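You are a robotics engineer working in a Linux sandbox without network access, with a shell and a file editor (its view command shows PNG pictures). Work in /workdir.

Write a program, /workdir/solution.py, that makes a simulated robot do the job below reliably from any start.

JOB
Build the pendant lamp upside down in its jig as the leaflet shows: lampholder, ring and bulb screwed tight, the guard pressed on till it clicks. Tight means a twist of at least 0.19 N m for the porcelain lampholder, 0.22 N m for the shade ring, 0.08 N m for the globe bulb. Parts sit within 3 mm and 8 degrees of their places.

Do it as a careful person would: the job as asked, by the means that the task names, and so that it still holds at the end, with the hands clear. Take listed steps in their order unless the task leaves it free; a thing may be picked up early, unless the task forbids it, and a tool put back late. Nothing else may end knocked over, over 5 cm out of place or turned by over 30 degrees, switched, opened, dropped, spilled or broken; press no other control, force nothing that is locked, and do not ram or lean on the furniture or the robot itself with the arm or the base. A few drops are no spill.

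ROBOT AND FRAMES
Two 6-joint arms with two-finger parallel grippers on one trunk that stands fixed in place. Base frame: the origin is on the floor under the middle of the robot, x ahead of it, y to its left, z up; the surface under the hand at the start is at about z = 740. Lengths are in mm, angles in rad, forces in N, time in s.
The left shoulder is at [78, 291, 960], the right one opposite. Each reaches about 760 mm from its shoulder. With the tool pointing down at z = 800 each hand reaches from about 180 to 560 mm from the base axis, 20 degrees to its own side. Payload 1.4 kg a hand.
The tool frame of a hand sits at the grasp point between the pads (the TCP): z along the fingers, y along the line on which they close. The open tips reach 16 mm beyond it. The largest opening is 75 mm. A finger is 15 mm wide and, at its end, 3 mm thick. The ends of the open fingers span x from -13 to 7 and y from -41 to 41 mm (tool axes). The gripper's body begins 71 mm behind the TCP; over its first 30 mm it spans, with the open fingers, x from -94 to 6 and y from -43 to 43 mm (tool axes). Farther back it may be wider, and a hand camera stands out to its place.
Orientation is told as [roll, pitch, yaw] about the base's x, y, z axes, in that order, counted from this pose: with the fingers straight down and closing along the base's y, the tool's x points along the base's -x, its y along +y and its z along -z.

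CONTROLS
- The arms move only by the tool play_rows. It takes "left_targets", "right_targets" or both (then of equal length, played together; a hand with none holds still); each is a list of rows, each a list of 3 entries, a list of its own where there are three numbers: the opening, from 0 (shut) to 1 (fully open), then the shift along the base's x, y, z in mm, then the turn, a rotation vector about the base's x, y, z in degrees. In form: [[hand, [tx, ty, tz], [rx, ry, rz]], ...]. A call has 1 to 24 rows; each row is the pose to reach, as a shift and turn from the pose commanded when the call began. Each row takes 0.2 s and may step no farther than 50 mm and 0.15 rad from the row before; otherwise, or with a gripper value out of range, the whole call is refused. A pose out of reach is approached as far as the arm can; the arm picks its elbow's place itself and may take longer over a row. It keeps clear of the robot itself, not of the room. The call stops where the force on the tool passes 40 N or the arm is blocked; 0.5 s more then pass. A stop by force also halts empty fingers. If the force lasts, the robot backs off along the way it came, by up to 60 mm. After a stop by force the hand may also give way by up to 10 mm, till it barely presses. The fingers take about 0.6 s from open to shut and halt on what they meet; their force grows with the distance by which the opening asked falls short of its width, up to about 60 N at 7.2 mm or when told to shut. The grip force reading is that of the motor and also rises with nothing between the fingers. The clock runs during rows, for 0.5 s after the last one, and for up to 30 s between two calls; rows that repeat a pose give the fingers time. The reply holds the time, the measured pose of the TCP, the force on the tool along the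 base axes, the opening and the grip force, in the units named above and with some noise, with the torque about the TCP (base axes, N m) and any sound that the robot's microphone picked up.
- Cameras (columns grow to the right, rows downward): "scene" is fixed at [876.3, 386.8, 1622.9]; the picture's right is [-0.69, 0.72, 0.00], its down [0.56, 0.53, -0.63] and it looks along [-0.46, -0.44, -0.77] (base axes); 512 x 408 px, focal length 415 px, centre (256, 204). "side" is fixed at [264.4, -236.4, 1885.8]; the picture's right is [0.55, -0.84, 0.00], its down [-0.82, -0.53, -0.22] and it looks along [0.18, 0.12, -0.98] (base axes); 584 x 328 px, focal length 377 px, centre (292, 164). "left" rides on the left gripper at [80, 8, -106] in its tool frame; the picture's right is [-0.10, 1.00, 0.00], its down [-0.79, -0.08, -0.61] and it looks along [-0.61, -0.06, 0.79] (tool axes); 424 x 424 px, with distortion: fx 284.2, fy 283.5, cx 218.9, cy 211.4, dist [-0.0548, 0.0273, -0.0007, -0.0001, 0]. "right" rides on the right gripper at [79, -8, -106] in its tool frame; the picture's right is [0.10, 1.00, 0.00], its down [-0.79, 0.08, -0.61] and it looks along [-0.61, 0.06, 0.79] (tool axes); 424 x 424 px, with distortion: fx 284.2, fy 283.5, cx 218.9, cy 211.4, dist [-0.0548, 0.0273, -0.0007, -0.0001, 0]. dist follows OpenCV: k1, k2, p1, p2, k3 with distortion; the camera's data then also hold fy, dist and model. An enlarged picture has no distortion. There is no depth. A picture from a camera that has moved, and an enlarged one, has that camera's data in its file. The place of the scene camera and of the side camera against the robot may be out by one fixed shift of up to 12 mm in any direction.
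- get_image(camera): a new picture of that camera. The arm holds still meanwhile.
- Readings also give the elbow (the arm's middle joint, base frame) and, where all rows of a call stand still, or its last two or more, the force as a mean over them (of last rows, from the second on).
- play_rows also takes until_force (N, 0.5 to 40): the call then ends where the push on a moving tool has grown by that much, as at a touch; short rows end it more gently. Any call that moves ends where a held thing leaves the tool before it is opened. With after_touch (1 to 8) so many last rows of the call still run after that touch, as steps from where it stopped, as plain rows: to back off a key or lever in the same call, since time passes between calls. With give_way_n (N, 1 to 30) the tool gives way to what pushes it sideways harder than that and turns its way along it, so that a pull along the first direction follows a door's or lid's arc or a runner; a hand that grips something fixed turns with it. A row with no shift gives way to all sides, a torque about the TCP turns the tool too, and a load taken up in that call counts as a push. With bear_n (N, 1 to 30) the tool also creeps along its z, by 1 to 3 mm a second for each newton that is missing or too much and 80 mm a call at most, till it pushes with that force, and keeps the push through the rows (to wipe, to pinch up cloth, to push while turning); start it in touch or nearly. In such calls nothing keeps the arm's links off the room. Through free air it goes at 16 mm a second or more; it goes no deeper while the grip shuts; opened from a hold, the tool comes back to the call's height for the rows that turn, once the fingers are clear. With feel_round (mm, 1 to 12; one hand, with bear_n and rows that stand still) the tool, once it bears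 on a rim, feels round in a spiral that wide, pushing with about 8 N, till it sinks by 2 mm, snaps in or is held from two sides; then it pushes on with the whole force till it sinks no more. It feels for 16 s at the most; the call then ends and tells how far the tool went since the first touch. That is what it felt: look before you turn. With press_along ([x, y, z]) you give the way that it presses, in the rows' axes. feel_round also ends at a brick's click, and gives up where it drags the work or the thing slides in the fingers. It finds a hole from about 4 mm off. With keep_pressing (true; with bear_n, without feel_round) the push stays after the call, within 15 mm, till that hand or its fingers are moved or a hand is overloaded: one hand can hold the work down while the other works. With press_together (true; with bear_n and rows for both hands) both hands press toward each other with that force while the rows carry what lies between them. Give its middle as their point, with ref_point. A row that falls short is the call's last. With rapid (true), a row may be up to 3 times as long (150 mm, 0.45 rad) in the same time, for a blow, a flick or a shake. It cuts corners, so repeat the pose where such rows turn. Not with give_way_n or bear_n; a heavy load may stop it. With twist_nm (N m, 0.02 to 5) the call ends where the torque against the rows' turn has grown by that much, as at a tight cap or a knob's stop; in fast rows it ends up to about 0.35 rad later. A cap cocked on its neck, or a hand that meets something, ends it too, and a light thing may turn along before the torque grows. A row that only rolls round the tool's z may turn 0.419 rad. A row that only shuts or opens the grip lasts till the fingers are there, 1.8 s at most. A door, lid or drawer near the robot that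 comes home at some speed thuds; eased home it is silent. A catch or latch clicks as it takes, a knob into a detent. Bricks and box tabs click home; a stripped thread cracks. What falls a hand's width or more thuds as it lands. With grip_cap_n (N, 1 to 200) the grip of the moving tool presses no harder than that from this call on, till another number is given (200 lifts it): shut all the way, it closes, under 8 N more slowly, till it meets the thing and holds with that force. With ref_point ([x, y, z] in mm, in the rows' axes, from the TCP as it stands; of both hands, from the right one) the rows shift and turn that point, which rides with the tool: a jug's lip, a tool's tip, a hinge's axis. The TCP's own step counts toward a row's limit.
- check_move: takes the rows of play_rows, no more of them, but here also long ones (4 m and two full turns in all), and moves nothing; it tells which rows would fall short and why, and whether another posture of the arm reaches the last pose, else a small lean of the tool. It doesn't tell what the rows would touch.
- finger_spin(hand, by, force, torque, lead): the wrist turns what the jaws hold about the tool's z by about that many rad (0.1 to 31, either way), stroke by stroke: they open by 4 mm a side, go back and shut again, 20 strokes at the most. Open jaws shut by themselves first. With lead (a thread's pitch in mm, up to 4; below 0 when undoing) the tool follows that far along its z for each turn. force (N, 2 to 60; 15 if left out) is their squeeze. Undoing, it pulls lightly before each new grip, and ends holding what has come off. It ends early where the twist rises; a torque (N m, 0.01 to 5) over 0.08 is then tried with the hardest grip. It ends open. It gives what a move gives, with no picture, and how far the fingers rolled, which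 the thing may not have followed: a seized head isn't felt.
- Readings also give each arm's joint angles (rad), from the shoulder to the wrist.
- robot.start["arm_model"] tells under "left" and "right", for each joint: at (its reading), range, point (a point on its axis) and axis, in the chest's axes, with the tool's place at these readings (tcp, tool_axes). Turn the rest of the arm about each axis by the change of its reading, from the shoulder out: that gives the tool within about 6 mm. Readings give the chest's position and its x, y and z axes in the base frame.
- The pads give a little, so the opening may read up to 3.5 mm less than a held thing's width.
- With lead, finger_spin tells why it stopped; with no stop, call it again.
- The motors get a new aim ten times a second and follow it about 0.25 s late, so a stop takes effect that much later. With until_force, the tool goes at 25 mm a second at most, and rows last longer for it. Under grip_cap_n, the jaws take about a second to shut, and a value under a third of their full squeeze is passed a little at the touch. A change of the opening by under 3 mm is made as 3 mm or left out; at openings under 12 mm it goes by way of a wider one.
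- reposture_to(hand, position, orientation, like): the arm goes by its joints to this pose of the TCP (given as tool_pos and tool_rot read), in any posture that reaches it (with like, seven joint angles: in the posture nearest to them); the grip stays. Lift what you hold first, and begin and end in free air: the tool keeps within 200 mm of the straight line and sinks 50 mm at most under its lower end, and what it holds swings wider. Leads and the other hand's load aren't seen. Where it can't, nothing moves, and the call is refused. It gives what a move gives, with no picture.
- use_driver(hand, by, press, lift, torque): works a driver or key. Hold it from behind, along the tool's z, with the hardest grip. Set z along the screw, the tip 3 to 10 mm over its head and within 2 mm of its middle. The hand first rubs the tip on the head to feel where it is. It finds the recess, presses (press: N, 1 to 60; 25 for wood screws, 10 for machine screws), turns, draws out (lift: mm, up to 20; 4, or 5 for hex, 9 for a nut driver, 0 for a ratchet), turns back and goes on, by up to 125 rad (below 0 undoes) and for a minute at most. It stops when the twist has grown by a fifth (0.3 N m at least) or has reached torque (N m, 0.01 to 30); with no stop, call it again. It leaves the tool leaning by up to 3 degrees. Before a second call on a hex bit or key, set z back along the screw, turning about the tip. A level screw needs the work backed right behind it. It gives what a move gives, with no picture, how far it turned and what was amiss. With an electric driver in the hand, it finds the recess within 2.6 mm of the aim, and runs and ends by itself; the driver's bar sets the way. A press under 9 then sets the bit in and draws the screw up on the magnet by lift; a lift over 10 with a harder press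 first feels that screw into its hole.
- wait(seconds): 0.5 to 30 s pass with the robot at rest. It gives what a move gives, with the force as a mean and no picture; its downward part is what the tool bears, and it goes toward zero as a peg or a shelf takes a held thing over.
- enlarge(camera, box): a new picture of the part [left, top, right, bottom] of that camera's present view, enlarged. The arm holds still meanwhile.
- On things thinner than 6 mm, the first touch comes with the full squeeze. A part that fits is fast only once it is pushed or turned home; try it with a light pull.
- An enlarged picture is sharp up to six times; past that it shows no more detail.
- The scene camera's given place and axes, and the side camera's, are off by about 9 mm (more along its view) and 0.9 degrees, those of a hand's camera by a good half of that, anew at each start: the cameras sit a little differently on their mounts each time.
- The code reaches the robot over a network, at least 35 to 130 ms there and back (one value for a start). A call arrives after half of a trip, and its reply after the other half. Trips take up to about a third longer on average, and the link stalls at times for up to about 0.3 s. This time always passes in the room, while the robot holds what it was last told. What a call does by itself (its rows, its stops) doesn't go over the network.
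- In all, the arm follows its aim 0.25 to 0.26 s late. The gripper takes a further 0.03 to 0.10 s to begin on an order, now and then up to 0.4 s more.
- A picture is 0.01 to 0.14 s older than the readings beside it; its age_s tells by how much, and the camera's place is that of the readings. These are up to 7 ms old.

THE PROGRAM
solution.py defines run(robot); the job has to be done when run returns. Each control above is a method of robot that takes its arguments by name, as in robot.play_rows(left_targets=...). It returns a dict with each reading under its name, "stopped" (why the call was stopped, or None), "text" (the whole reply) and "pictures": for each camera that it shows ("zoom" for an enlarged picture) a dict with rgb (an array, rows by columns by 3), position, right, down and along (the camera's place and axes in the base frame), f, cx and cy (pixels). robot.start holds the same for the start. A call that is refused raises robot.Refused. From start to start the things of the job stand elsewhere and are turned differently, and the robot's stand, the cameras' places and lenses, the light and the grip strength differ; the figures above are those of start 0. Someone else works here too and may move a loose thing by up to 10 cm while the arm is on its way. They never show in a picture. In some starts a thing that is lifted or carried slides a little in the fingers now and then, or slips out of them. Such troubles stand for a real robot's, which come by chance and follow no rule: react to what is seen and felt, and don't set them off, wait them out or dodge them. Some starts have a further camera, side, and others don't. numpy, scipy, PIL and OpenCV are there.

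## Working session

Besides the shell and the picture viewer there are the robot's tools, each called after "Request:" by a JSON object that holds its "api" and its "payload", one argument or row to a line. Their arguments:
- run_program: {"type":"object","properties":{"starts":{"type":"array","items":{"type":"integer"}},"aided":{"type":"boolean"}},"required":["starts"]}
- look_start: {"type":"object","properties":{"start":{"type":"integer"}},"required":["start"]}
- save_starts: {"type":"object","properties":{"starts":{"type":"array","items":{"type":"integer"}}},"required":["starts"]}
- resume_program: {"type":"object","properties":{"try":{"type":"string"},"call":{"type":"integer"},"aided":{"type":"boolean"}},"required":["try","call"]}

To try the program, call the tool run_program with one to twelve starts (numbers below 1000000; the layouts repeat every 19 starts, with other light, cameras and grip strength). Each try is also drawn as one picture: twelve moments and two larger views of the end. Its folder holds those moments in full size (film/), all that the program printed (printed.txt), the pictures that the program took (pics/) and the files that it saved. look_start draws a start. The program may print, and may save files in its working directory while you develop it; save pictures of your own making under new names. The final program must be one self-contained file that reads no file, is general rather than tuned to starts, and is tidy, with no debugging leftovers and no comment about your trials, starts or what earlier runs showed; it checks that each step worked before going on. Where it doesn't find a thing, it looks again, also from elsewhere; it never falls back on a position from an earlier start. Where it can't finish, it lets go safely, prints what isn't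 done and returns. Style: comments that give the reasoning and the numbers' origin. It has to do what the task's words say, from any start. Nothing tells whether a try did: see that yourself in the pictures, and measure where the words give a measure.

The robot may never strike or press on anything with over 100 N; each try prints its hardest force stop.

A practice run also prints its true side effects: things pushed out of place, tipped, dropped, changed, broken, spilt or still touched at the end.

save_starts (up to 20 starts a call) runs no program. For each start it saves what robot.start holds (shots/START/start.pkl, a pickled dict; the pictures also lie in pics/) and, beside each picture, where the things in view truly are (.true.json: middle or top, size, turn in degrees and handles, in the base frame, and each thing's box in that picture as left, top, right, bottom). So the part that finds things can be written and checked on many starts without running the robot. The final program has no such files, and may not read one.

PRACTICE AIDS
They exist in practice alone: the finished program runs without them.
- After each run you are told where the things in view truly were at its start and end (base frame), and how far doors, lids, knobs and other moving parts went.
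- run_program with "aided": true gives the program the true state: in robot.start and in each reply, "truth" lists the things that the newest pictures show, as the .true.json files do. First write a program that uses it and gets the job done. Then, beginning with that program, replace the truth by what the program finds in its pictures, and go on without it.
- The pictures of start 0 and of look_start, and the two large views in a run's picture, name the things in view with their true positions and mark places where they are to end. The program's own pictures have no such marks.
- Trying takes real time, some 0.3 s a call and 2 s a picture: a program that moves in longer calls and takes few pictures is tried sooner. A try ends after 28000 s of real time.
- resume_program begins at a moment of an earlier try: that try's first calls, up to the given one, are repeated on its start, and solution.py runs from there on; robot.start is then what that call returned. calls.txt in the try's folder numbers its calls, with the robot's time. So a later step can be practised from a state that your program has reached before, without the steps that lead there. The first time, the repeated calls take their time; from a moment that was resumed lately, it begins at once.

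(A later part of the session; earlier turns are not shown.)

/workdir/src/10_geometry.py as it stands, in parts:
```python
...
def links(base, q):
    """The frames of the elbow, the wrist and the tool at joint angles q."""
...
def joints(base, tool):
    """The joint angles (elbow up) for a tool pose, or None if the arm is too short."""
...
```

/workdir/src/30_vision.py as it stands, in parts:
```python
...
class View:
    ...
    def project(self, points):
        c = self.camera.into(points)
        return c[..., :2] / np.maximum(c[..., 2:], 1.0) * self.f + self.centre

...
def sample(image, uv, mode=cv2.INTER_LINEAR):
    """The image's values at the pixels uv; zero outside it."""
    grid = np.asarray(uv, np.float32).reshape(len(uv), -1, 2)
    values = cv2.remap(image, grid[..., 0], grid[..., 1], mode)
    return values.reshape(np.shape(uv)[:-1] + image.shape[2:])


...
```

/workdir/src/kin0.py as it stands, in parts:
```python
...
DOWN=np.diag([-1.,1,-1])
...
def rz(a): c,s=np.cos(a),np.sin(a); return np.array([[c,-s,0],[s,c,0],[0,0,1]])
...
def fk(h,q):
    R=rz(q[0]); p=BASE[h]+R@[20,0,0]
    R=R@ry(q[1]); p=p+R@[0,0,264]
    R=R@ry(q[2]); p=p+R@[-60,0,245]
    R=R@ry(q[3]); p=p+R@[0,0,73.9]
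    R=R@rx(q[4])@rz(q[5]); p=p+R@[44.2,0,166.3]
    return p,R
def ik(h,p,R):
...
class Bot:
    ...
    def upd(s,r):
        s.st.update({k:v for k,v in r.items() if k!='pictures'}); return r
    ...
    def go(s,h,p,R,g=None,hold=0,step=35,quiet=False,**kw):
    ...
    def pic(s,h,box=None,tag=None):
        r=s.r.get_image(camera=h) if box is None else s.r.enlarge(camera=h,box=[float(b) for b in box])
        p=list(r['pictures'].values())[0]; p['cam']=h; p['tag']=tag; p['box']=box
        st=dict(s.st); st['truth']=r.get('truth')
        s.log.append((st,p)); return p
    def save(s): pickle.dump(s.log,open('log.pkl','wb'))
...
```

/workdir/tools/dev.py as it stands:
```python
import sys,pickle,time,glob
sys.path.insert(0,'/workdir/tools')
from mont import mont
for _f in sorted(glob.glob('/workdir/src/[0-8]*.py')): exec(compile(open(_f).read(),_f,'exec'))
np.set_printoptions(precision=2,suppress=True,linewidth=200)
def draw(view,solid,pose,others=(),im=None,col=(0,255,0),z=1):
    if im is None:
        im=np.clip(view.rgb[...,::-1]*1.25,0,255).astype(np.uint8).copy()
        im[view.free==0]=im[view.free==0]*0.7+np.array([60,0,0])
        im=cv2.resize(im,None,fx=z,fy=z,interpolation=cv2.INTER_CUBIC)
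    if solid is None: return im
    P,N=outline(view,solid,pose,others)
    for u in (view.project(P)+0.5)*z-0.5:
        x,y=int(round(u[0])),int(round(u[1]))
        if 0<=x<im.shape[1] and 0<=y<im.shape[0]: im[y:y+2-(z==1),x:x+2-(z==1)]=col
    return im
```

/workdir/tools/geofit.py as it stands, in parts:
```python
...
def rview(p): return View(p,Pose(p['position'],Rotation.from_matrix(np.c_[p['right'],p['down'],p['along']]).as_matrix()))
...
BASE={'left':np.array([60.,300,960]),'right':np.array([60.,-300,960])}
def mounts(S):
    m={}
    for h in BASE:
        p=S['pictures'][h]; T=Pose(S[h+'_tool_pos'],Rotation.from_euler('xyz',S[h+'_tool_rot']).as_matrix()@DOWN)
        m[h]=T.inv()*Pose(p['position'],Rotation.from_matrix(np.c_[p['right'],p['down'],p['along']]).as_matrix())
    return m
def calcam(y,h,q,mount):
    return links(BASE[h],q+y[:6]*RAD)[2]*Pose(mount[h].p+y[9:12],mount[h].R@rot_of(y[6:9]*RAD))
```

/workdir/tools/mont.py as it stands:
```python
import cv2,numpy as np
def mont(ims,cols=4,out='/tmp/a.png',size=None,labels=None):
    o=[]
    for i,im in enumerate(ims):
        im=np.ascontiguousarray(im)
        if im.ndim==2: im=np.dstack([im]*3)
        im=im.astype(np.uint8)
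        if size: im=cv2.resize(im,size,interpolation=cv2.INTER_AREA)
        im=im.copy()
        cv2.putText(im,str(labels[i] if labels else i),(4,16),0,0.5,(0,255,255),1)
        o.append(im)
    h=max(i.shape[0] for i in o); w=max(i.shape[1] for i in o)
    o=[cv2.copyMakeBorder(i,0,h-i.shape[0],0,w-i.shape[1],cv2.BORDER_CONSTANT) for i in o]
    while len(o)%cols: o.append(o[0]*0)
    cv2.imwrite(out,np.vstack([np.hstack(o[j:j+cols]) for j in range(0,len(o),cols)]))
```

```bash
cd /workdir; cat /tmp/g3.py; echo ------; cat /tmp/g4.py; echo -----; cat tools/geofit.py; echo ----; cat /tmp/exp.py; ls runs; ls start0/pics
```

```text
exec(open('/workdir/tools/dev.py').read()); exec(open('tools/geofit.py').read())
L=pickle.load(open('runs/005_start3/log.pkl','rb'))
mount=mounts(pickle.load(open('shots/3/start.pkl','rb')))
x,gj=pickle.load(open('/tmp/cal3.pkl','rb'))
def view(i):
    p=L[i][1]; v=rview(p); v.h=p['cam']; v.q=joints(BASE[v.h],v.camera*mount[v.h].inv()); v.i=i
    v.camera=calcam(x[4:16] if v.h=='right' else x[16:28],v.h,v.q,mount); return v
def cup(g):
    rn,zn,ch,rb,rc=g
    return Turned([(0,0),(rn-1,0),(rn,1),(rn,zn),(27-ch,zn,1),(27,zn+ch,1),(27,60,1),(rc,60,1),(rb,60-rc+rb,1),(rb,38),(0,38)])
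def gasket(g): return Turned([(g[0],0),(28,0),(28,g[1],1),(g[0],g[1],1)])
def holder(g):
    rs,z1,z2,rb,ch,ri=g
    return Turned([(0,0),(rs-1,0),(rs,1),(rs,z1),(27,z1),(27,z2,1),(rb,z2,1),(rb,58-ch),(rb-ch,58),(ri,58,1),(ri,36),(0,36)])
def bulb(g):
    rc,zc,r0,r1,r2,r3,r4=g
    from scipy.interpolate import PchipInterpolator
    z=np.arange(zc,62,3.); r=PchipInterpolator([zc,30,38,46,54,62.5],[r0,r1,r2,r3,r4,23.5])(z)
    a=np.linspace(0,np.pi/2,13)
    return Turned([(0,0),(rc-4,0),(rc,3),(rc,zc-0.1,1)]+list(zip(r,z))+list(zip(23.5*np.cos(a),62.5+23.5*np.sin(a))))
def dome(g):
    rh,rf,zf=g[:3]; z=np.array([0,8,18,30,45,60,75.]); 
    from scipy.interpolate import PchipInterpolator
    zz=np.linspace(0,75,16); r=PchipInterpolator(z,np.r_[g[3:9],100])(zz)
    return Turned([(rh,0)]+list(zip(r,zz))[:-1]+[(100,75,1)]+[(a-1.5,max(b,zf+.1)) for a,b in list(zip(r,zz))[::-1] if a>rf+2]+[(rf,zf,1),(rh,zf,1)])
def guard(g):
    ri,h,rh,zh,ch=g
    return Group([Turned([(ri,0),(105.5,0),(105.5,h,1),(ri,h,1)]),Turned([(0,zh),(rh,zh),(rh,63-ch),(rh-ch,63,1),(0,63)])])
def block(g): return Group([Box(190,72,30)],[circle(g[0],30,30)+[g[1],0,0],circle(g[2],30,30)+[g[3],0,0]])
def lying(c,d,h): d=unit(np.array(d,float)); return Pose(np.array(c)-d*h/2,swing(UP,d))
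M={'cup':(cup,[11.5,20,3,17.5,20],(21,22),lying([406,-269,767],[.987,.156,0],60)),
 'gasket':(gasket,[21,8],(23,24),Pose([382,-182,740])),
 'ring':(gasket,[20,15],(25,26),Pose([383,-561,740])),
 'bulb':(bulb,[13,20,13.5,14.5,17,20,22.5],(27,28),lying([541,-125,759],[.3,-.9,.17],86)),
 'guard':(guard,[94,12,12,44,1.5],(29,30),Pose([564,-568,740])),
 'block':(block,[14.5,45,14.5,-45],(31,32),Pose([405,-20,740],rot_z(-90*RAD))),
 'dome':(dome,[21,45,2,47,62,74,85,93,98],(58,59),Pose([652,38,740])),
 'holder':(holder,[17,14,19,20,2,14],(60,61),Pose([465,210,740]))}
if __name__=='__main__':
  ims=[]; out={}
  for n,(fn,g,I,P0) in M.items():
    if len(sys.argv)>1 and n not in sys.argv: continue
    g=np.array(g,float); g0=g.copy(); V=[view(i) for i in I]; S=fn(g)
    for v in V:
        c=[P0]
        if n in('cup','bulb'): c=[P0.turned(rot_z(a*RAD),P0.out([0,0,S.height/2])) for a in range(0,360,15)]
        f=max([fit_pose([v],S,p,[10,10,3,1,1,3],25) for p in c],key=lambda f:f.support); v.pose=fit_pose([v],S,f.pose,[10,10,10,2,2,3]).pose
    for it in range(4):
        S=fn(g)
        for v in V: v.E=found_edges(v,S,v.pose,[7,4,3,2][it])
        def ps(z,k): return V[k].pose.turned(rot_of(z[6*k+3:6*k+6]*RAD),V[k].pose.out([0,0,S.height/2])).shifted(z[6*k:6*k+3])
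        cache={}
        def r(z):
            k=tuple(z[12:])
            if k not in cache: cache[k]=fn(z[12:])
            return np.r_[np.concatenate([geo_res(v,cache[k],ps(z,j),v.E) for j,v in enumerate(V)]),z[:12]/np.array([5,5,5,.3,.3,1]*2),(z[12:]-g0)/5]
        f=least_squares(r,np.r_[np.zeros(12),g],loss='cauchy',f_scale=1.5,max_nfev=8); g=f.x[12:]
        P=[ps(f.x,k) for k in (0,1)]
        for v,p in zip(V,P): v.pose=p
    S=fn(g); print(n,g,np.median(np.abs(f.fun)).round(2))
    for v in V: print('    ',v.pose.out([0,0,S.height/2]),v.pose.axis); ims.append(draw(v,S,v.pose))
    out[n]=(g,[(v.i,v.camera.inv()*v.pose) and (v.i,(v.camera.inv()*v.pose).p,(v.camera.inv()*v.pose).R) for v in V])
  pickle.dump(out,open('/tmp/geo.pkl','wb'))
  mont(ims,4)
------
__name__='x'; exec(open('/tmp/g3.py').read()); 
def jig(g):
    l,w,h,rb,hb,hx,sx,sy,sr=g
    return Group([Box(l,w,h),Turned([(0,h),(rb,h,1),(rb,hb,1),(0,hb)])],[circle(hx,hb,6,0)]+[circle(sr,h+0.5,12)+[a*sx,b*sy,0] for a in(-1,1) for b in(-1,1)])
import os
J=jig(gj)
if not os.path.exists('/tmp/obs.pkl'):
    obs=[]
    for i,(st,p) in enumerate(L):
        if p['tag']=='cal':
            v=view(i); f=fit_pose([v],J,Pose(x[:3],rot_z(x[3]*RAD)),[20,20,20,3,3,5]); r=v.camera.inv()*f.pose
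            if f.support>0.85: obs.append((i,v.h,v.q,r.p,r.R,None))
    G=pickle.load(open('/tmp/geo.pkl','rb'))
    TR={'cup':([406,-269,767],30),'gasket':([382,-182,740],0),'ring':([383,-561,740],0),'guard':([564,-568,740],0),'dome':([652,38,740],0),'holder':([465,210,740],0)}
    for n,(c,zz) in TR.items():
        for i,p,R in G[n][1]:
            v=view(i); obs.append((i,v.h,v.q,p+R[:,2]*zz,R,(n,np.array(c))))
    pickle.dump(obs,open('/tmp/obs.pkl','wb'))
obs=pickle.load(open('/tmp/obs.pkl','rb'))
def grav(q):
    def U(q):
        e,w,t=links(np.zeros(3),q); return 9.81e-3*(1.2*e.p[2]+1.0*w.p[2]+0.5*w.out([-40,0,70])[2]+0.8*t.out([-40,0,-110])[2])
    return -np.array([(U(q+1e-4*np.eye(6)[i])-U(q))/1e-4 for i in range(6)])
TAU=[grav(o[2]) for o in obs]
def run(mode):
    z0=np.r_[560,-270,740,0,np.zeros(24),1.04,np.zeros(6),np.zeros(12),np.zeros(3)]
    sg=np.r_[30,30,.1,10,[.5,.5,.7,3,3,4,1,1,1,4,4,6]*2,.1,[1e-3]+[2 if 'g' in mode else 1e-4]*5,[1 if 'b' in mode else 1e-4]*12,[.5 if 't' in mode else 1e-4]*3]
    def errs(z):
        E=[]
        for (i,h,q,p,R,tr),tau in zip(obs,TAU):
            k=h=='left'
            C=calcam(z[4+12*k:16+12*k],h,q+(z[29:35]*tau+z[35+6*k:41+6*k]*np.tanh(tau/0.05))*RAD,mount)
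            if tr is None:
                P=C*Pose(p*z[28],R); E.append(np.r_[P.p-z[:3],vector_of(P.R@rot_z(-z[3]*RAD))/RAD*3])
            else: E.append(np.r_[(C.out(p)-tr[1])*0.4,0,0,0])
        return np.array(E)
    f=least_squares(lambda z:np.r_[errs(z).ravel()*2,(z-z0)/sg],z0,loss='soft_l1',x_scale=sg); z=f.x; E=errs(z)
    print(mode,'rms',E[:28].std(0),'cost',f.cost.round(1),'jig',z[:4],'scale',z[28].round(4),gj*z[28]); print('  ',z[4:16],'\n  ',z[16:28],'\n  g',z[29:35],'b',z[35:47])
    return z,E
for m in ('','b','gb','g'): z,E=run(m)
for o,e,t in zip(obs,E,TAU): print(o[0],o[1][0],e[:3]/(1 if o[5] is None else .4),e[3:]/3,t[1:5],o[5][0] if o[5] else '')
pickle.dump(z,open('/tmp/z.pkl','wb'))
-----
from scipy.spatial import cKDTree
def rview(p): return View(p,Pose(p['position'],Rotation.from_matrix(np.c_[p['right'],p['down'],p['along']]).as_matrix()))
def found_edges(v,solid,pose,spread=2,others=()):
    P,N=outline(v,solid,pose,others); ok=v.is_free(v.project(P)); P,N=P[ok],N[ok]
    o,s=match_edges(v,P,N,spread); k=s>EDGE
    return (v.project(P)+N*o[:,None])[k],N[k],pose.into(P[k])
def geo_res(v,solid,pose,E):
    uv,N,P0=E
    P,T=solid.edges(pose.into(v.camera.p))
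    j=cKDTree(np.c_[P,3*np.abs(np.cross(UP,unit(P*[1,1,0]))*T).sum(1)*0]).query(np.c_[P0,np.zeros(len(P0))])[1]
    P=pose.out(P[j]); T=T[j]@pose.R.T
    n=unit((np.cross(T,P-v.camera.p)@v.camera.R)[:,:2])
    n*=np.sign((n*N).sum(1))[:,None]
    return ((v.project(P)-uv)*n).sum(1)
BASE={'left':np.array([60.,300,960]),'right':np.array([60.,-300,960])}
def mounts(S):
    m={}
    for h in BASE:
        p=S['pictures'][h]; T=Pose(S[h+'_tool_pos'],Rotation.from_euler('xyz',S[h+'_tool_rot']).as_matrix()@DOWN)
        m[h]=T.inv()*Pose(p['position'],Rotation.from_matrix(np.c_[p['right'],p['down'],p['along']]).as_matrix())
    return m
def calcam(y,h,q,mount):
    return links(BASE[h],q+y[:6]*RAD)[2]*Pose(mount[h].p+y[9:12],mount[h].R@rot_of(y[6:9]*RAD))
----
OFF={'right':np.radians([0.68,0.63,-0.3,2.9,3.07,5.8]),'left':np.radians([0.41,1.48,-0.66,1.96,1.03,4.02])}
def run(robot):
    b=Bot(robot); rng=np.random.default_rng(2)
    def rd(h,p,R): return fk(h,ik(h,np.array(p,float),R)-OFF[h])
    def jgo(h,q):
        q0=ik(h,*b.cmd[h]); P0,R0=b.cmd[h]
        n=int(np.abs(q-q0).max()/0.06)+2
        for c in range(0,n,24):
            P0,R0=b.cmd[h]; rows=[]
            for i in range(c,min(n,c+24)):
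                P,R=fk(h,q0+(q-q0)*(i+1)/n); rows.append([b.g[h],(P-P0).tolist(),Rot.from_matrix(R@R0.T).as_rotvec(degrees=True).tolist()])
            r=b.upd(robot.play_rows(**{h+'_targets':rows})); b.cmd[h]=(P,R)
            if r['stopped'] or np.linalg.norm(b.pose(h)[0]-P)>6: print('short',r['stopped']); b.cmd[h]=b.pose(h)
    for h,X,yaw in (('right',[375,-571,758],-40),('left',[463,212,785],-10)):
        R=rz(np.radians(yaw))@DOWN
        b.go(h,*rd(h,np.array(X)+[0,0,120],R),quiet=True); b.go(h,*rd(h,X,R),hold=1); b.pic(h,[100,60,340,300],'pre')
        b.go(h,*b.cmd[h],g=0,hold=5,grip_cap_n=30); b.pic(h,[100,60,340,300],'grip')
        b.go(h,*rd(h,np.array(X)+[0,0,150],R)); b.pic(h,[100,60,340,300],'lift')
        sgn=1 if h=='left' else -1
        k=0
        while k<60:
            q=np.array([rng.uniform(-.5,.9)*sgn,rng.uniform(-.2,1.2),rng.uniform(.6,2.2),rng.uniform(.2,1.45),rng.uniform(-.5,.5),rng.uniform(-1.9,1.9)])
            q0=ik(h,*b.cmd[h]); ps=[fk(h,q0+(q-q0)*t) for t in np.linspace(0,1,8)]
            if min(p[2] for p,_ in ps)<875 or ps[-1][0][2]>960 or ps[-1][0][0]>620 or ps[-1][1][2,2]>-0.6 or ps[-1][0][1]*sgn<130 or min(np.hypot(p[0]-60,p[1]-300*sgn) for p,_ in ps)<220 or abs(q-q0)[5]>2: continue
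            if h=='right' and ps[-1][0][1]>-180: continue
            jgo(h,q); b.upd(robot.wait(seconds=0.7)); b.pic(h,[150,100,290,240],'free'); k+=1
        jgo(h,np.array([0.8*sgn,0.1,1.7,1.2,0,0]))
    b.save()
002_start7
003_start0
004_start0
004_start13
004_start17
004_start9
005_start3
006_start3
000_left.json
000_left.png
000_right.json
000_right.png
000_scene.json
000_scene.png
000_side.json
000_side.png
```

View /workdir/start0/pics/000_scene.png

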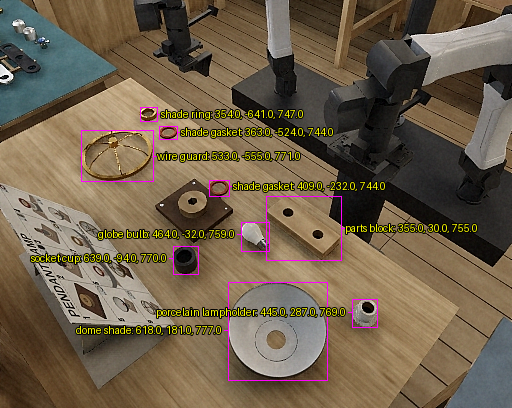

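```bash
cd /workdir; cat shots/0/pics/000_scene.true.json | head -50; python3 - <<'E'
import json,glob,pickle,numpy as np
for k in range(19):
    T={}
    for f in glob.glob(f'shots/{k}/pics/*.true.json'):
        d=json.load(open(f))
        d=d if isinstance(d,list) else d.get('things',d)
        for t in d:
            T[(t['name'],tuple(round(x/5) for x in (t.get('middle') or t.get('top'))[:2]))]=t
    S=pickle.load(open(f'shots/{k}/start.pkl','rb'))
    print(k,'L',np.round(S['left_tool_pos']),'R',np.round(S['right_tool_pos']),list(S['pictures']))
    print('   ','; '.join(f"{n[0].split()[-1]} {[round(x) for x in (t.get('middle') or t.get('top'))]}" for n,t in sorted(T.items())))
E
```

```text
{"time_s": 0.0, "things": [{"name": "socket cup", "centre": [639.0, -94.0, 770.0], "size": [54.0, 54.0, 60.0], "yaw": 78.0, "tilt": 0, "foot_top_z": [740.0, 800.0], "box": [173, 246, 198, 274]}, {"name": "shade gasket", "centre": [409.0, -232.0, 744.0], "size": [56.0, 56.0, 8.0], "yaw": 119.0, "tilt": 0, "foot_top_z": [740.0, 748.0], "box": [209, 180, 229, 196]}, {"name": "dome shade", "centre": [618.0, 181.0, 777.0], "size": [200.0, 200.0, 75.0], "yaw": 174.0, "tilt": 0, "foot_top_z": [740.0, 815.0], "box": [228, 282, 327, 380]}, {"name": "shade gasket", "centre": [363.0, -524.0, 744.0], "size": [56.0, 56.0, 8.0], "yaw": -69.0, "tilt": 0, "foot_top_z": [740.0, 748.0], "box": [159, 126, 177, 139]}, {"name": "porcelain lampholder", "centre": [445.0, 287.0, 769.0], "size": [54.0, 54.0, 58.0], "yaw": 33.0, "tilt": 0, "foot_top_z": [740.0, 798.0], "box": [352, 299, 377, 327]}, {"name": "shade ring", "centre": [354.0, -641.0, 747.0], "size": [56.0, 56.0, 15.0], "yaw": -98.0, "tilt": 0, "foot_top_z": [740.0, 755.0], "box": [140, 107, 157, 121]}, {"name": "globe bulb", "centre": [464.0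, -32.0, 759.0], "size": [47.0, 47.0, 86.0], "yaw": 37.0, "tilt": 80, "foot_top_z": [724.0, 794.0], "box": [241, 222, 269, 251]}, {"name": "wire guard", "centre": [533.0, -555.0, 771.0], "size": [211.0, 211.0, 63.0], "yaw": -175.0, "tilt": 0, "foot_top_z": [740.0, 803.0], "box": [81, 130, 153, 181]}, {"name": "parts block", "centre": [355.0, 30.0, 755.0], "size": [190.0, 72.0, 30.0], "yaw": -90.0, "tilt": 0, "foot_top_z": [740.0, 770.0], "box": [266, 196, 341, 260]}]}Traceback (most recent call last):
  File "<stdin>", line 8, in <module>
TypeError: 'NoneType' object is not subscriptable
```

```bash
cd /workdir; ls runs/002_start7/pics | head -40; ls runs/003_start0/pics | head -50; cat runs/006_start3/printed.txt | tail -30
```

```text
000_left.json
000_left.png
000_right.json
000_right.png
000_scene.json
000_scene.png
000_side.json
000_side.png
001_zoom.json
001_zoom.png
002_zoom.json
002_zoom.png
003_zoom.json
003_zoom.png
004_zoom.json
004_zoom.png
005_zoom.json
005_zoom.png
006_zoom.json
006_zoom.png
007_zoom.json
007_zoom.png
008_zoom.json
008_zoom.png
009_zoom.json
009_zoom.png
010_zoom.json
010_zoom.png
000_left.json
000_left.png
000_right.json
000_right.png
000_scene.json
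000_scene.png
000_side.json
000_side.png
002_right.json
002_right.png
004_right.json
004_right.png
005_zoom.json
005_zoom.png
007_right.json
007_right.png
008_zoom.json
008_zoom.png
011_right.json
011_right.png
012_zoom.json
012_zoom.png
014_right.json
014_right.png
015_zoom.json
015_zoom.png
018_right.json
018_right.png
019_zoom.json
019_zoom.png
021_right.json
021_right.png
022_zoom.json
022_zoom.png
024_right.json
024_right.png
025_zoom.json
025_zoom.png
028_right.json
028_right.png
029_zoom.json
029_zoom.png
031_right.json
031_right.png
032_zoom.json
032_zoom.png
034_right.json
034_right.png
035_zoom.json
035_zoom.png
go right [ 384.35 -579.86  759.53] err [-0.55  0.66  1.47] [-0.15 -0.03  0.21] F [0.6, -0.9, 0.7] [0.02, 0.02, 0.05] w 74.9 0.1 None 3.5
go right [ 384.35 -579.86  759.53] err [-0.35  0.16  1.07] [ 0.03 -0.16 -0.12] F [3.1, -2.0, 1.5] [-0.1, 0.07, 0.05] w 53.3 27.5 None 6.4
go right [ 383.57 -579.17  909.38] err [ 0.33  0.07 -0.58] [ 0.07 -0.11 -0.18] F [-2.2, 1.7, -2.9] [-0.02, -0.03, -0.09] w 53.3 27.5 None 8.1
go left [471.12 207.07 791.66] err [ 0.98 -0.57  1.54] [-0.18 -0.2   0.19] F [0.4, 0.9, 1.6] [0.01, 0.02, 0.0] w 74.9 0.1 None 385.6
go left [471.12 207.07 791.66] err [ 1.38 -0.17  0.44] [-0.18 -0.2   0.19] F [2.9, -1.1, 0.3] [0.06, 0.02, 0.0] w 38.9 27.7 None 388.9
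go left [468.78 207.59 941.42] err [ 0.42  0.51 -0.42] [-0.18 -0.2   0.07] F [0.4, 0.0, -0.8] [0.01, -0.08, -0.03] w 38.9 28.0 None 390.6
```

```bash
cd /workdir; python3 - <<'E'
import json,glob,pickle,numpy as np
ALL={}
for k in range(19):
    T={}
    for f in glob.glob(f'shots/{k}/pics/*.true.json'):
        for t in json.load(open(f))['things']:
            T[(t['name'],tuple(t['centre']))]=t
    S=pickle.load(open(f'shots/{k}/start.pkl','rb'))
    ALL[k]=list(T.values())
    print(k,'L',np.round(S['left_tool_pos']),'R',np.round(S['right_tool_pos']),len(S['pictures']))
    print('   ','; '.join(f"{n[0].split()[-1][:6]} {round(t['centre'][0])},{round(t['centre'][1])}"+(f" t{t['tilt']}" if t['tilt'] and 'cup' in n[0] else '')+(f" y{t['yaw']:.0f}" if 'block' in n[0] else '') for n,t in sorted(T.items())))
pickle.dump(ALL,open('tools/layouts.pkl','wb'))
E
```

```text
0 L [ 299.  149. 1028.] R [ 267. -456.  970.] 4
    shade 618,181; bulb 464,-32; block 355,30 y-90; lampho 445,287; gasket 363,-524; gasket 409,-232; ring 354,-641; cup 639,-94; guard 533,-555
1 L [264.  69. 998.] R [ 230. -496.  972.] 4
    shade 602,58; bulb 526,-162; block 405,-20 y-90; lampho 417,157; gasket 441,-219; gasket 512,-408; ring 394,-568; cup 365,-221 t57; guard 580,-587
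2 L [274.  -7. 971.] R [ 309. -337. 1030.] 4
    shade 632,-273; bulb 395,-309; block 500,-110 y-133; lampho 681,33; gasket 213,-396; gasket 311,-275; ring 60,-581; cup 653,-22 t90; guard 272,-645
3 L [ 258.   89. 1025.] R [ 235. -488. 1014.] 4
    shade 652,38; bulb 541,-125; block 405,-20 y-90; lampho 465,210; gasket 382,-182; gasket 490,-384; ring 383,-561; cup 406,-269 t90; guard 564,-568
4 L [271.  45. 994.] R [ 226. -502. 1018.] 4
    shade 600,-7; bulb 452,-209; block 405,-20 y-90; lampho 388,274; gasket 547,-388; gasket 660,-181; ring 415,-627; cup 430,-299; guard 617,-574
5 L [268.  53. 971.] R [ 339. -255.  972.] 4
    shade 759,-89; bulb 399,-155; block 520,-53 y-135; lampho 645,88; gasket 223,-389; gasket 373,-439; ring 305,-331; cup 590,-250; guard 268,-628
6 L [316. 107. 971.] R [ 246. -482.  971.] 4
    shade 606,247; bulb 471,-88; block 405,80 y-90; lampho 531,53; gasket 377,-365; gasket 487,-326; ring 578,-340; cup 392,-250; guard 629,-542
7 L [274.   4. 996.] R [ 172. -533. 1034.] 4
    shade 713,-199; bulb 537,-441; block 484,-88 y-135; lampho 627,-17; gasket 266,-307; gasket 356,-171; ring 61,-494; cup 494,-301; guard 250,-594
8 L [266.  65. 971.] R [ 307. -130.  971.] 4
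    shade 624,-96; bulb 367,-184; block 405,-20 y-90; lampho 432,228; gasket 389,-434; gasket 391,-341; ring 399,-579; cup 378,128; guard 592,-605
9 L [321.  92. 971.] R [ 283. -177. 1021.] 4
    shade 564,-16; bulb 409,-265; block 405,-20 y-90; lampho 501,237; gasket 404,-478; gasket 686,-288; ring 417,-637; cup 412,139; guard 633,-531
10 L [268.  57. 971.] R [ 239. -484.  970.] 4
    shade 594,83; bulb 624,-147; block 355,30 y-90; lampho 329,190; gasket 335,-264; gasket 347,-403; ring 359,-625; cup 402,-207; guard 552,-409
11 L [271.  40. 971.] R [ 211. -512.  971.] 4
    shade 612,-83; bulb 438,-259; block 405,-20 y-90; lampho 439,158; gasket 403,-487; gasket 430,-334; ring 382,-659; cup 360,-223; guard 592,-525
12 L [269.  52. 971.] R [ 308. -246. 1023.] 4
    shade 611,88; bulb 549,-211; block 305,-20 y-90; lampho 359,186; gasket 306,-433; gasket 568,-319; ring 306,-693; cup 352,-325; guard 509,-541
13 L [274.  -4. 971.] R [ 282. -320.  971.] 4
    shade 695,-153; bulb 594,-320; leafle 603,-599; block 414,-88 y-135; lampho 602,13; gasket 211,-339; gasket 243,-243; ring 53,-479; cup 405,-219; guard 170,-601
14 L [274.  -3. 971.] R [ 312. -242.  971.] 4
    shade 742,-155; bulb 520,-239; block 555,-88 y-135; lampho 679,39; gasket 407,-203; gasket 530,-540; ring 350,-398; cup 380,-299; guard 291,-636
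15 L [322.  88. 971.] R [ 247. -479. 1008.] 4
    shade 570,8; bulb 446,-330; block 405,-20 y-90; lampho 397,194; gasket 561,-388; gasket 671,-348; ring 390,-596; cup 545,171; guard 566,-570
16 L [316. 107. 972.] R [ 300. -146.  972.] 4
    shade 749,-63; bulb 510,18; block 552,46 y-146; lampho 748,185; gasket 383,-371; gasket 500,-388; ring 334,-257; cup 347,-137; guard 271,-528
17 L [284. 375. 971.] R [ 316. -348.  972.] 4
    shade 573,478; bulb 423,253; block 355,380 y-90; lampho 345,535; gasket 342,87; gasket 354,-129; ring 327,-282; cup 542,228; guard 530,-156
18 L [264.  69. 971.] R [ 284. -176. 1024.] 4
    shade 554,-96; bulb 354,146; block 355,-70 y-90; lampho 485,141; gasket 346,-510; gasket 385,-312; ring 364,-689; cup 348,-230; guard 559,-627
```

```bash
cd /workdir; python3 - <<'E'
import sys; sys.path.insert(0,'tools')
from mont import mont
import cv2
mont([cv2.imread(f'runs/002_start7/pics/{i:03d}_zoom.png') for i in range(1,11)],4,size=(424,340))
E
```

```text
(no output)
```

View /tmp/a.png

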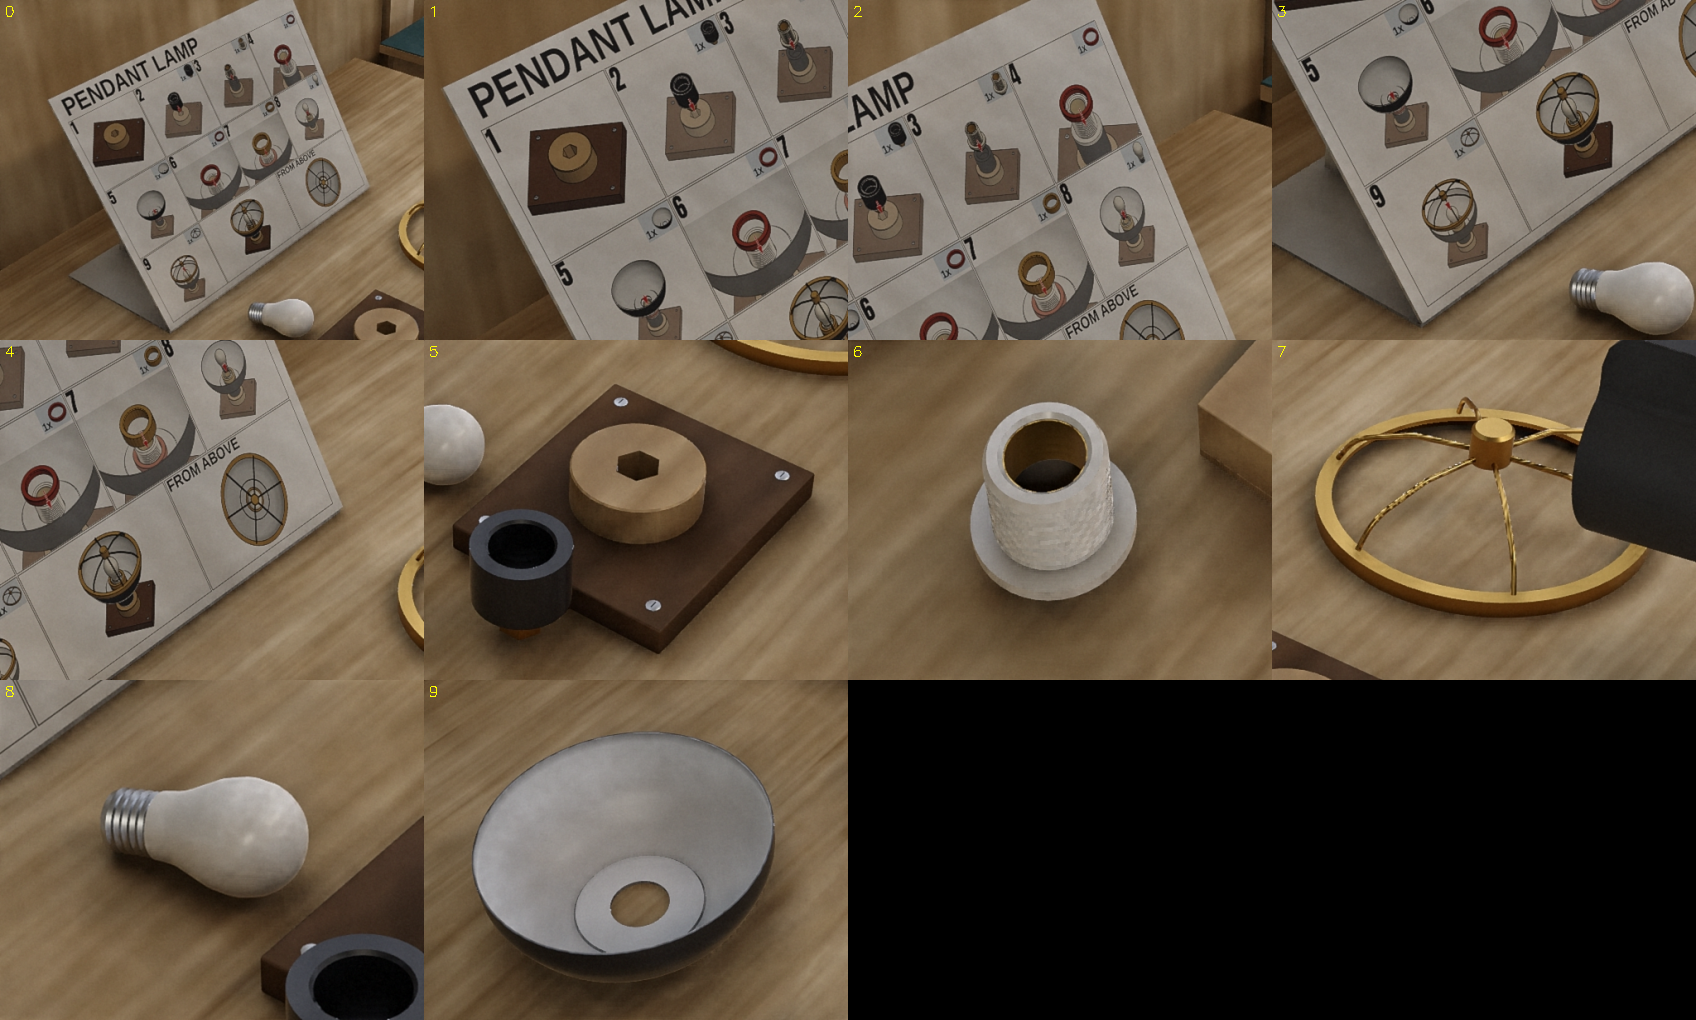

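```bash
cd /workdir; df -h /workdir | tail -1; python3 - <<'E'
exec(open('tools/dev.py').read())
L=pickle.load(open('runs/005_start3/log.pkl','rb'))
print([(i,p['tag'],p['cam'][0]) for i,(s,p) in enumerate(L) if p['tag'] not in('cal',)])
I=[i for i,(s,p) in enumerate(L) if p['tag'] in('fing','grip','full')]
mont([L[i][1]['rgb'][...,::-1]*1.3//1 if 0 else np.clip(L[i][1]['rgb'][...,::-1]*1.5,0,255) for i in I][:15],5,size=(380,380),labels=[f"{i} {L[i][1]['tag']}" for i in I])
print(L[0][0].keys())
E
```

```text
/dev/vda        252G  1.8G   80G   3% /
[(8, 'full', 'r'), (9, 'raw', 'r'), (10, 'boss', 'r'), (11, 'fing', 'r'), (12, 'fing', 'r'), (13, 'fing', 'r'), (14, 'fing', 'r'), (21, 'socket cup', 'r'), (22, 'socket cup', 'r'), (23, 'shade gasket', 'r'), (24, 'shade gasket', 'r'), (25, 'shade ring', 'r'), (26, 'shade ring', 'r'), (27, 'globe bulb', 'r'), (28, 'globe bulb', 'r'), (29, 'wire guard', 'r'), (30, 'wire guard', 'r'), (31, 'parts block', 'r'), (32, 'parts block', 'r'), (33, 'grip', 's'), (34, 'grip', 's'), (35, 'grip', 's'), (36, 'grip', 's'), (45, 'full', 'l'), (46, 'raw', 'l'), (47, 'boss', 'l'), (48, 'fing', 'l'), (49, 'fing', 'l'), (50, 'fing', 'l'), (51, 'fing', 'l'), (58, 'dome shade', 'l'), (59, 'dome shade', 'l'), (60, 'porcelain lampholder', 'l'), (61, 'porcelain lampholder', 'l')]
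dict_keys(['stopped', 'text', 't', 'left_tool_pos', 'left_tool_rot', 'left_contact_force', 'left_moment', 'left_width', 'left_finger_force', 'left_joint angles', 'left_elbow', 'right_tool_pos', 'right_tool_rot', 'right_contact_force', 'right_moment', 'right_width', 'right_finger_force', 'right_joint angles', 'right_elbow', 'chest position', 'chest axes', 'truth', 'pictures', 'arm_model', "right joints allow a turn about the tool's z of", 'left_mean force', 'right_mean force'])
```

View /tmp/a.png

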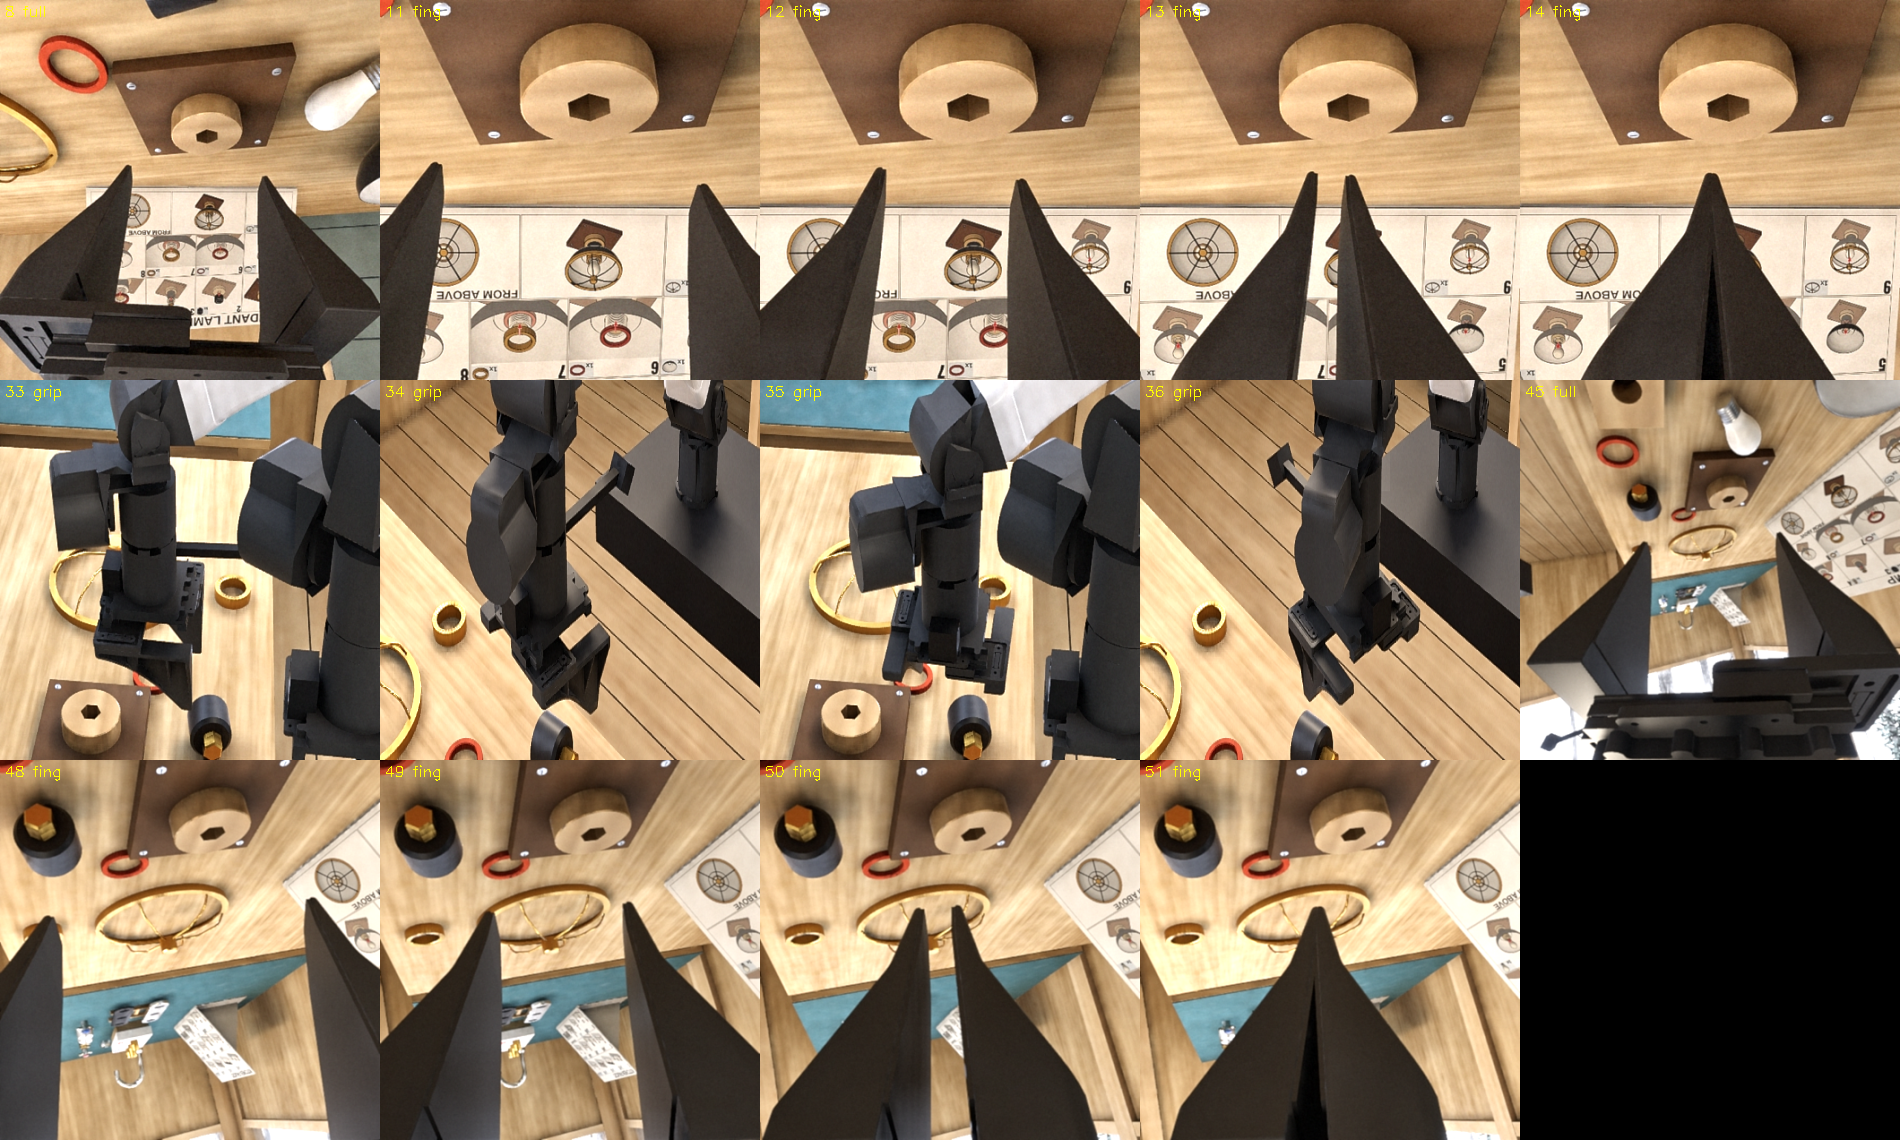

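```bash
cd /workdir
cat > /tmp/exp.py <<'E'
OFF={'right':np.radians([0.68,0.63,-0.3,2.9,3.07,5.8]),'left':np.radians([0.41,1.48,-0.66,1.96,1.03,4.02])}
def run(robot):
    b=Bot(robot)
    def rd(h,p,R): return fk(h,ik(h,np.array(p,float),R)-OFF[h])
    d=np.array([0.6,-0.8,0]); X=np.array([400,-170,930.])
    a=np.radians(15); z=d*np.cos(a)-np.array([0,0,1])*np.sin(a); y=np.cross([0,0,1],d); x=np.cross(y,z); RL=np.c_[x,y,z]
    cam=X+[0,0,50]-d*330; PL=cam-RL@[80,8,-106]
    print(ik('left',PL,RL))
    b.go('left',*rd('left',PL+[0,0,30],RL),quiet=True); b.go('left',*rd('left',PL,RL))
    base=np.arctan2(d[1],d[0])
    for k,(yaw,g) in enumerate([(90,0.0),(90,1),(0,1),(0,0.7),(0,0)]):
        R=rz(base+np.radians(yaw))@DOWN
        b.go('right',*rd('right',X,R),g=g,hold=6); b.upd(robot.wait(seconds=0.5))
        b.pic('left',[110,50,330,270],(yaw,g)); b.pic('left',[180,110,260,190],(yaw,g))
    b.save()
E
cat src/kin0.py /tmp/exp.py > solution.py; python3 - <<'E'
exec(open('/workdir/src/kin0.py').read())
d=np.array([0.6,-0.8,0]); X=np.array([400,-170,930.])
a=np.radians(15); z=d*np.cos(a)-np.array([0,0,1])*np.sin(a); y=np.cross([0,0,1],d); x=np.cross(y,z); RL=np.c_[x,y,z]
cam=X+[0,0,50]-d*330; PL=cam-RL@[80,8,-106]
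print(PL,ik('left',PL,RL)); print([ik('right',X,rz(np.arctan2(d[1],d[0])+y)@DOWN) for y in (0,1.57)])
E
```

```text
[ 269.46   -9.27 1029.84] [-1.01 -0.43  2.5  -0.24 -0.08 -0.02]
[array([ 0.25,  0.42,  1.51,  1.21, -0.  ,  1.18]), array([ 0.39,  0.54,  1.34,  1.26, -0.  , -0.25])]
```

Request:
{"api": "run_program", "payload": {
  "starts": [3]
}}

```text
start 3: the program ran to its end; ended at 26 s after 22 calls; force stops 0; side effects: none; picture: runs/007_start3/film.png
truly, at the start (base frame, mm): socket cup middle [406.0, -269.0, 767.0], turned 9.0 degrees; shade gasket middle [490.0, -384.0, 744.0], turned 46.0 degrees; dome shade middle [652.0, 38.0, 777.0], turned -85.0 degrees; shade gasket middle [382.0, -182.0, 744.0], turned -74.0 degrees; porcelain lampholder middle [465.0, 210.0, 769.0], turned -125.0 degrees; shade ring middle [383.0, -561.0, 747.0], turned -110.0 degrees; globe bulb middle [541.0, -125.0, 759.0], turned 83.0 degrees; wire guard middle [564.0, -568.0, 771.0], turned -1.0 degrees; parts block middle [405.0, -20.0, 755.0], turned -90.0 degrees
truly, at the end (base frame, mm): socket cup middle [406.0, -269.0, 767.0], turned 9.0 degrees; shade gasket middle [490.0, -384.0, 744.0], turned 46.0 degrees; dome shade middle [652.0, 38.0, 777.0], turned -85.0 degrees; shade gasket middle [382.0, -182.0, 744.0], turned -74.0 degrees; porcelain lampholder middle [465.0, 210.0, 769.0], turned -125.0 degrees; shade ring middle [383.0, -561.0, 747.0], turned -110.0 degrees; globe bulb middle [541.0, -125.0, 759.0], turned 83.0 degrees; wire guard middle [564.0, -568.0, 771.0], turned -1.0 degrees; parts block middle [405.0, -20.0, 755.0], turned -90.0 degrees
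[-1.01 -0.43  2.5  -0.24 -0.08 -0.02]
go left [ 266.98  -10.54 1041.36] err [ 0.02 -0.06  1.54] [-0.07  0.22  0.45] F [-0.5, -0.6, 4.1] [0.12, 0.09, 0.06] w 74.9 0.1 None 4.2
go right [ 411.41 -165.04  930.39] err [0.19 1.04 0.61] [ 0.09 -0.36 -0.2 ] F [-3.1, -1.4, -0.3] [0.02, -0.04, 0.0] w 0.0 45.3 None 8.1
go right [ 411.41 -165.04  930.39] err [-0.41  0.34  0.01] [-0.1  -0.06 -0.2 ] F [2.5, 0.7, 0.6] [0.02, 0.01, -0.02] w 74.9 0.1 None 11.8
go right [ 406.57 -165.66  934.14] err [0.63 0.96 0.26] [ 0.1  -0.07  0.09] F [-2.3, -0.5, -1.1] [0.04, 0.0, 0.01] w 74.9 0.0 None 17.6
go right [ 406.57 -165.66  934.14] err [0.63 0.56 0.26] [ 0.05 -0.19 -0.02] F [1.2, 0.3, -1.3] [0.02, -0.03, 0.01] w 52.9 0.1 None 21.0
go right [ 406.57 -165.66  934.14] err [-0.27  0.56  0.06] [ 0.1  -0.07  0.09] F [1.5, 0.2, 0.1] [-0.01, 0.01, -0.02] w 0.0 45.5 None 24.6
```

```bash
cd /workdir; cat > /tmp/gr.py <<'E'
exec(open('tools/dev.py').read()); exec(open('tools/geofit.py').read())
L=pickle.load(open('runs/007_start3/log.pkl','rb'))
ims=[]
# rectify onto the plane through the right TCP; anchor = fingertip end found by hand
for i in (0,1,4,7,8):
    st,p=L[i]; v=rview(p)
    mount=mounts(pickle.load(open('shots/3/start.pkl','rb')))
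    z=pickle.load(open('/tmp/z.pkl','rb'))
    q=joints(BASE['left'],v.camera*mount['left'].inv()); v.camera=calcam(z[16:28],'left',q,mount)
    T=links(BASE['right'],np.array(st['right_joint angles'])+z[4:10]*RAD)[2]
    side=p['tag'][0]==90; big=i%2==0
    s=3 if big else 8; lo=np.array([-130,-180]) if big else np.array([-48,-50]); 
    U,V=np.meshgrid(np.arange(720)/s+lo[0],np.arange(640)/s+lo[1])
    P=np.stack([U,0*U,V],-1) if side else np.stack([0*U,U,V],-1)
    im=sample(v.rgb,v.project(T.out(P)))[...,::-1]; im=np.clip(255*(im/255)**0.6*1.2,0,255).astype(np.uint8).copy()
    g=20 if big else 10
    for a in range(-200,200,g):
        x=int((a-lo[0])*s); y=int((a-lo[1])*s); c=(0,0,255) if a==0 else (0,160,0)
        im2=im.copy(); cv2.line(im2,(x,0),(x,640),c,1); cv2.line(im2,(0,y),(720,y),c,1); im=cv2.addWeighted(im,.5,im2,.5,0)
        cv2.putText(im,str(a),(x,634),0,.4,(255,0,0)); cv2.putText(im,str(a),(0,y),0,.4,(255,0,0))
    ims.append(im)
mont(ims,3)
E
python3 /tmp/gr.py
```

```text
Traceback (most recent call last):
  File "/tmp/gr.py", line 10, in <module>
    T=links(BASE['right'],np.array(st['right_joint angles'])+z[4:10]*RAD)[2]
                          ~~~~~~~~~~~~~~~~~~~~~~~~~~~~~~~~~~^~~~~~~~~~~~
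ValueError: operands could not be broadcast together with shapes (7,) (6,) 
```

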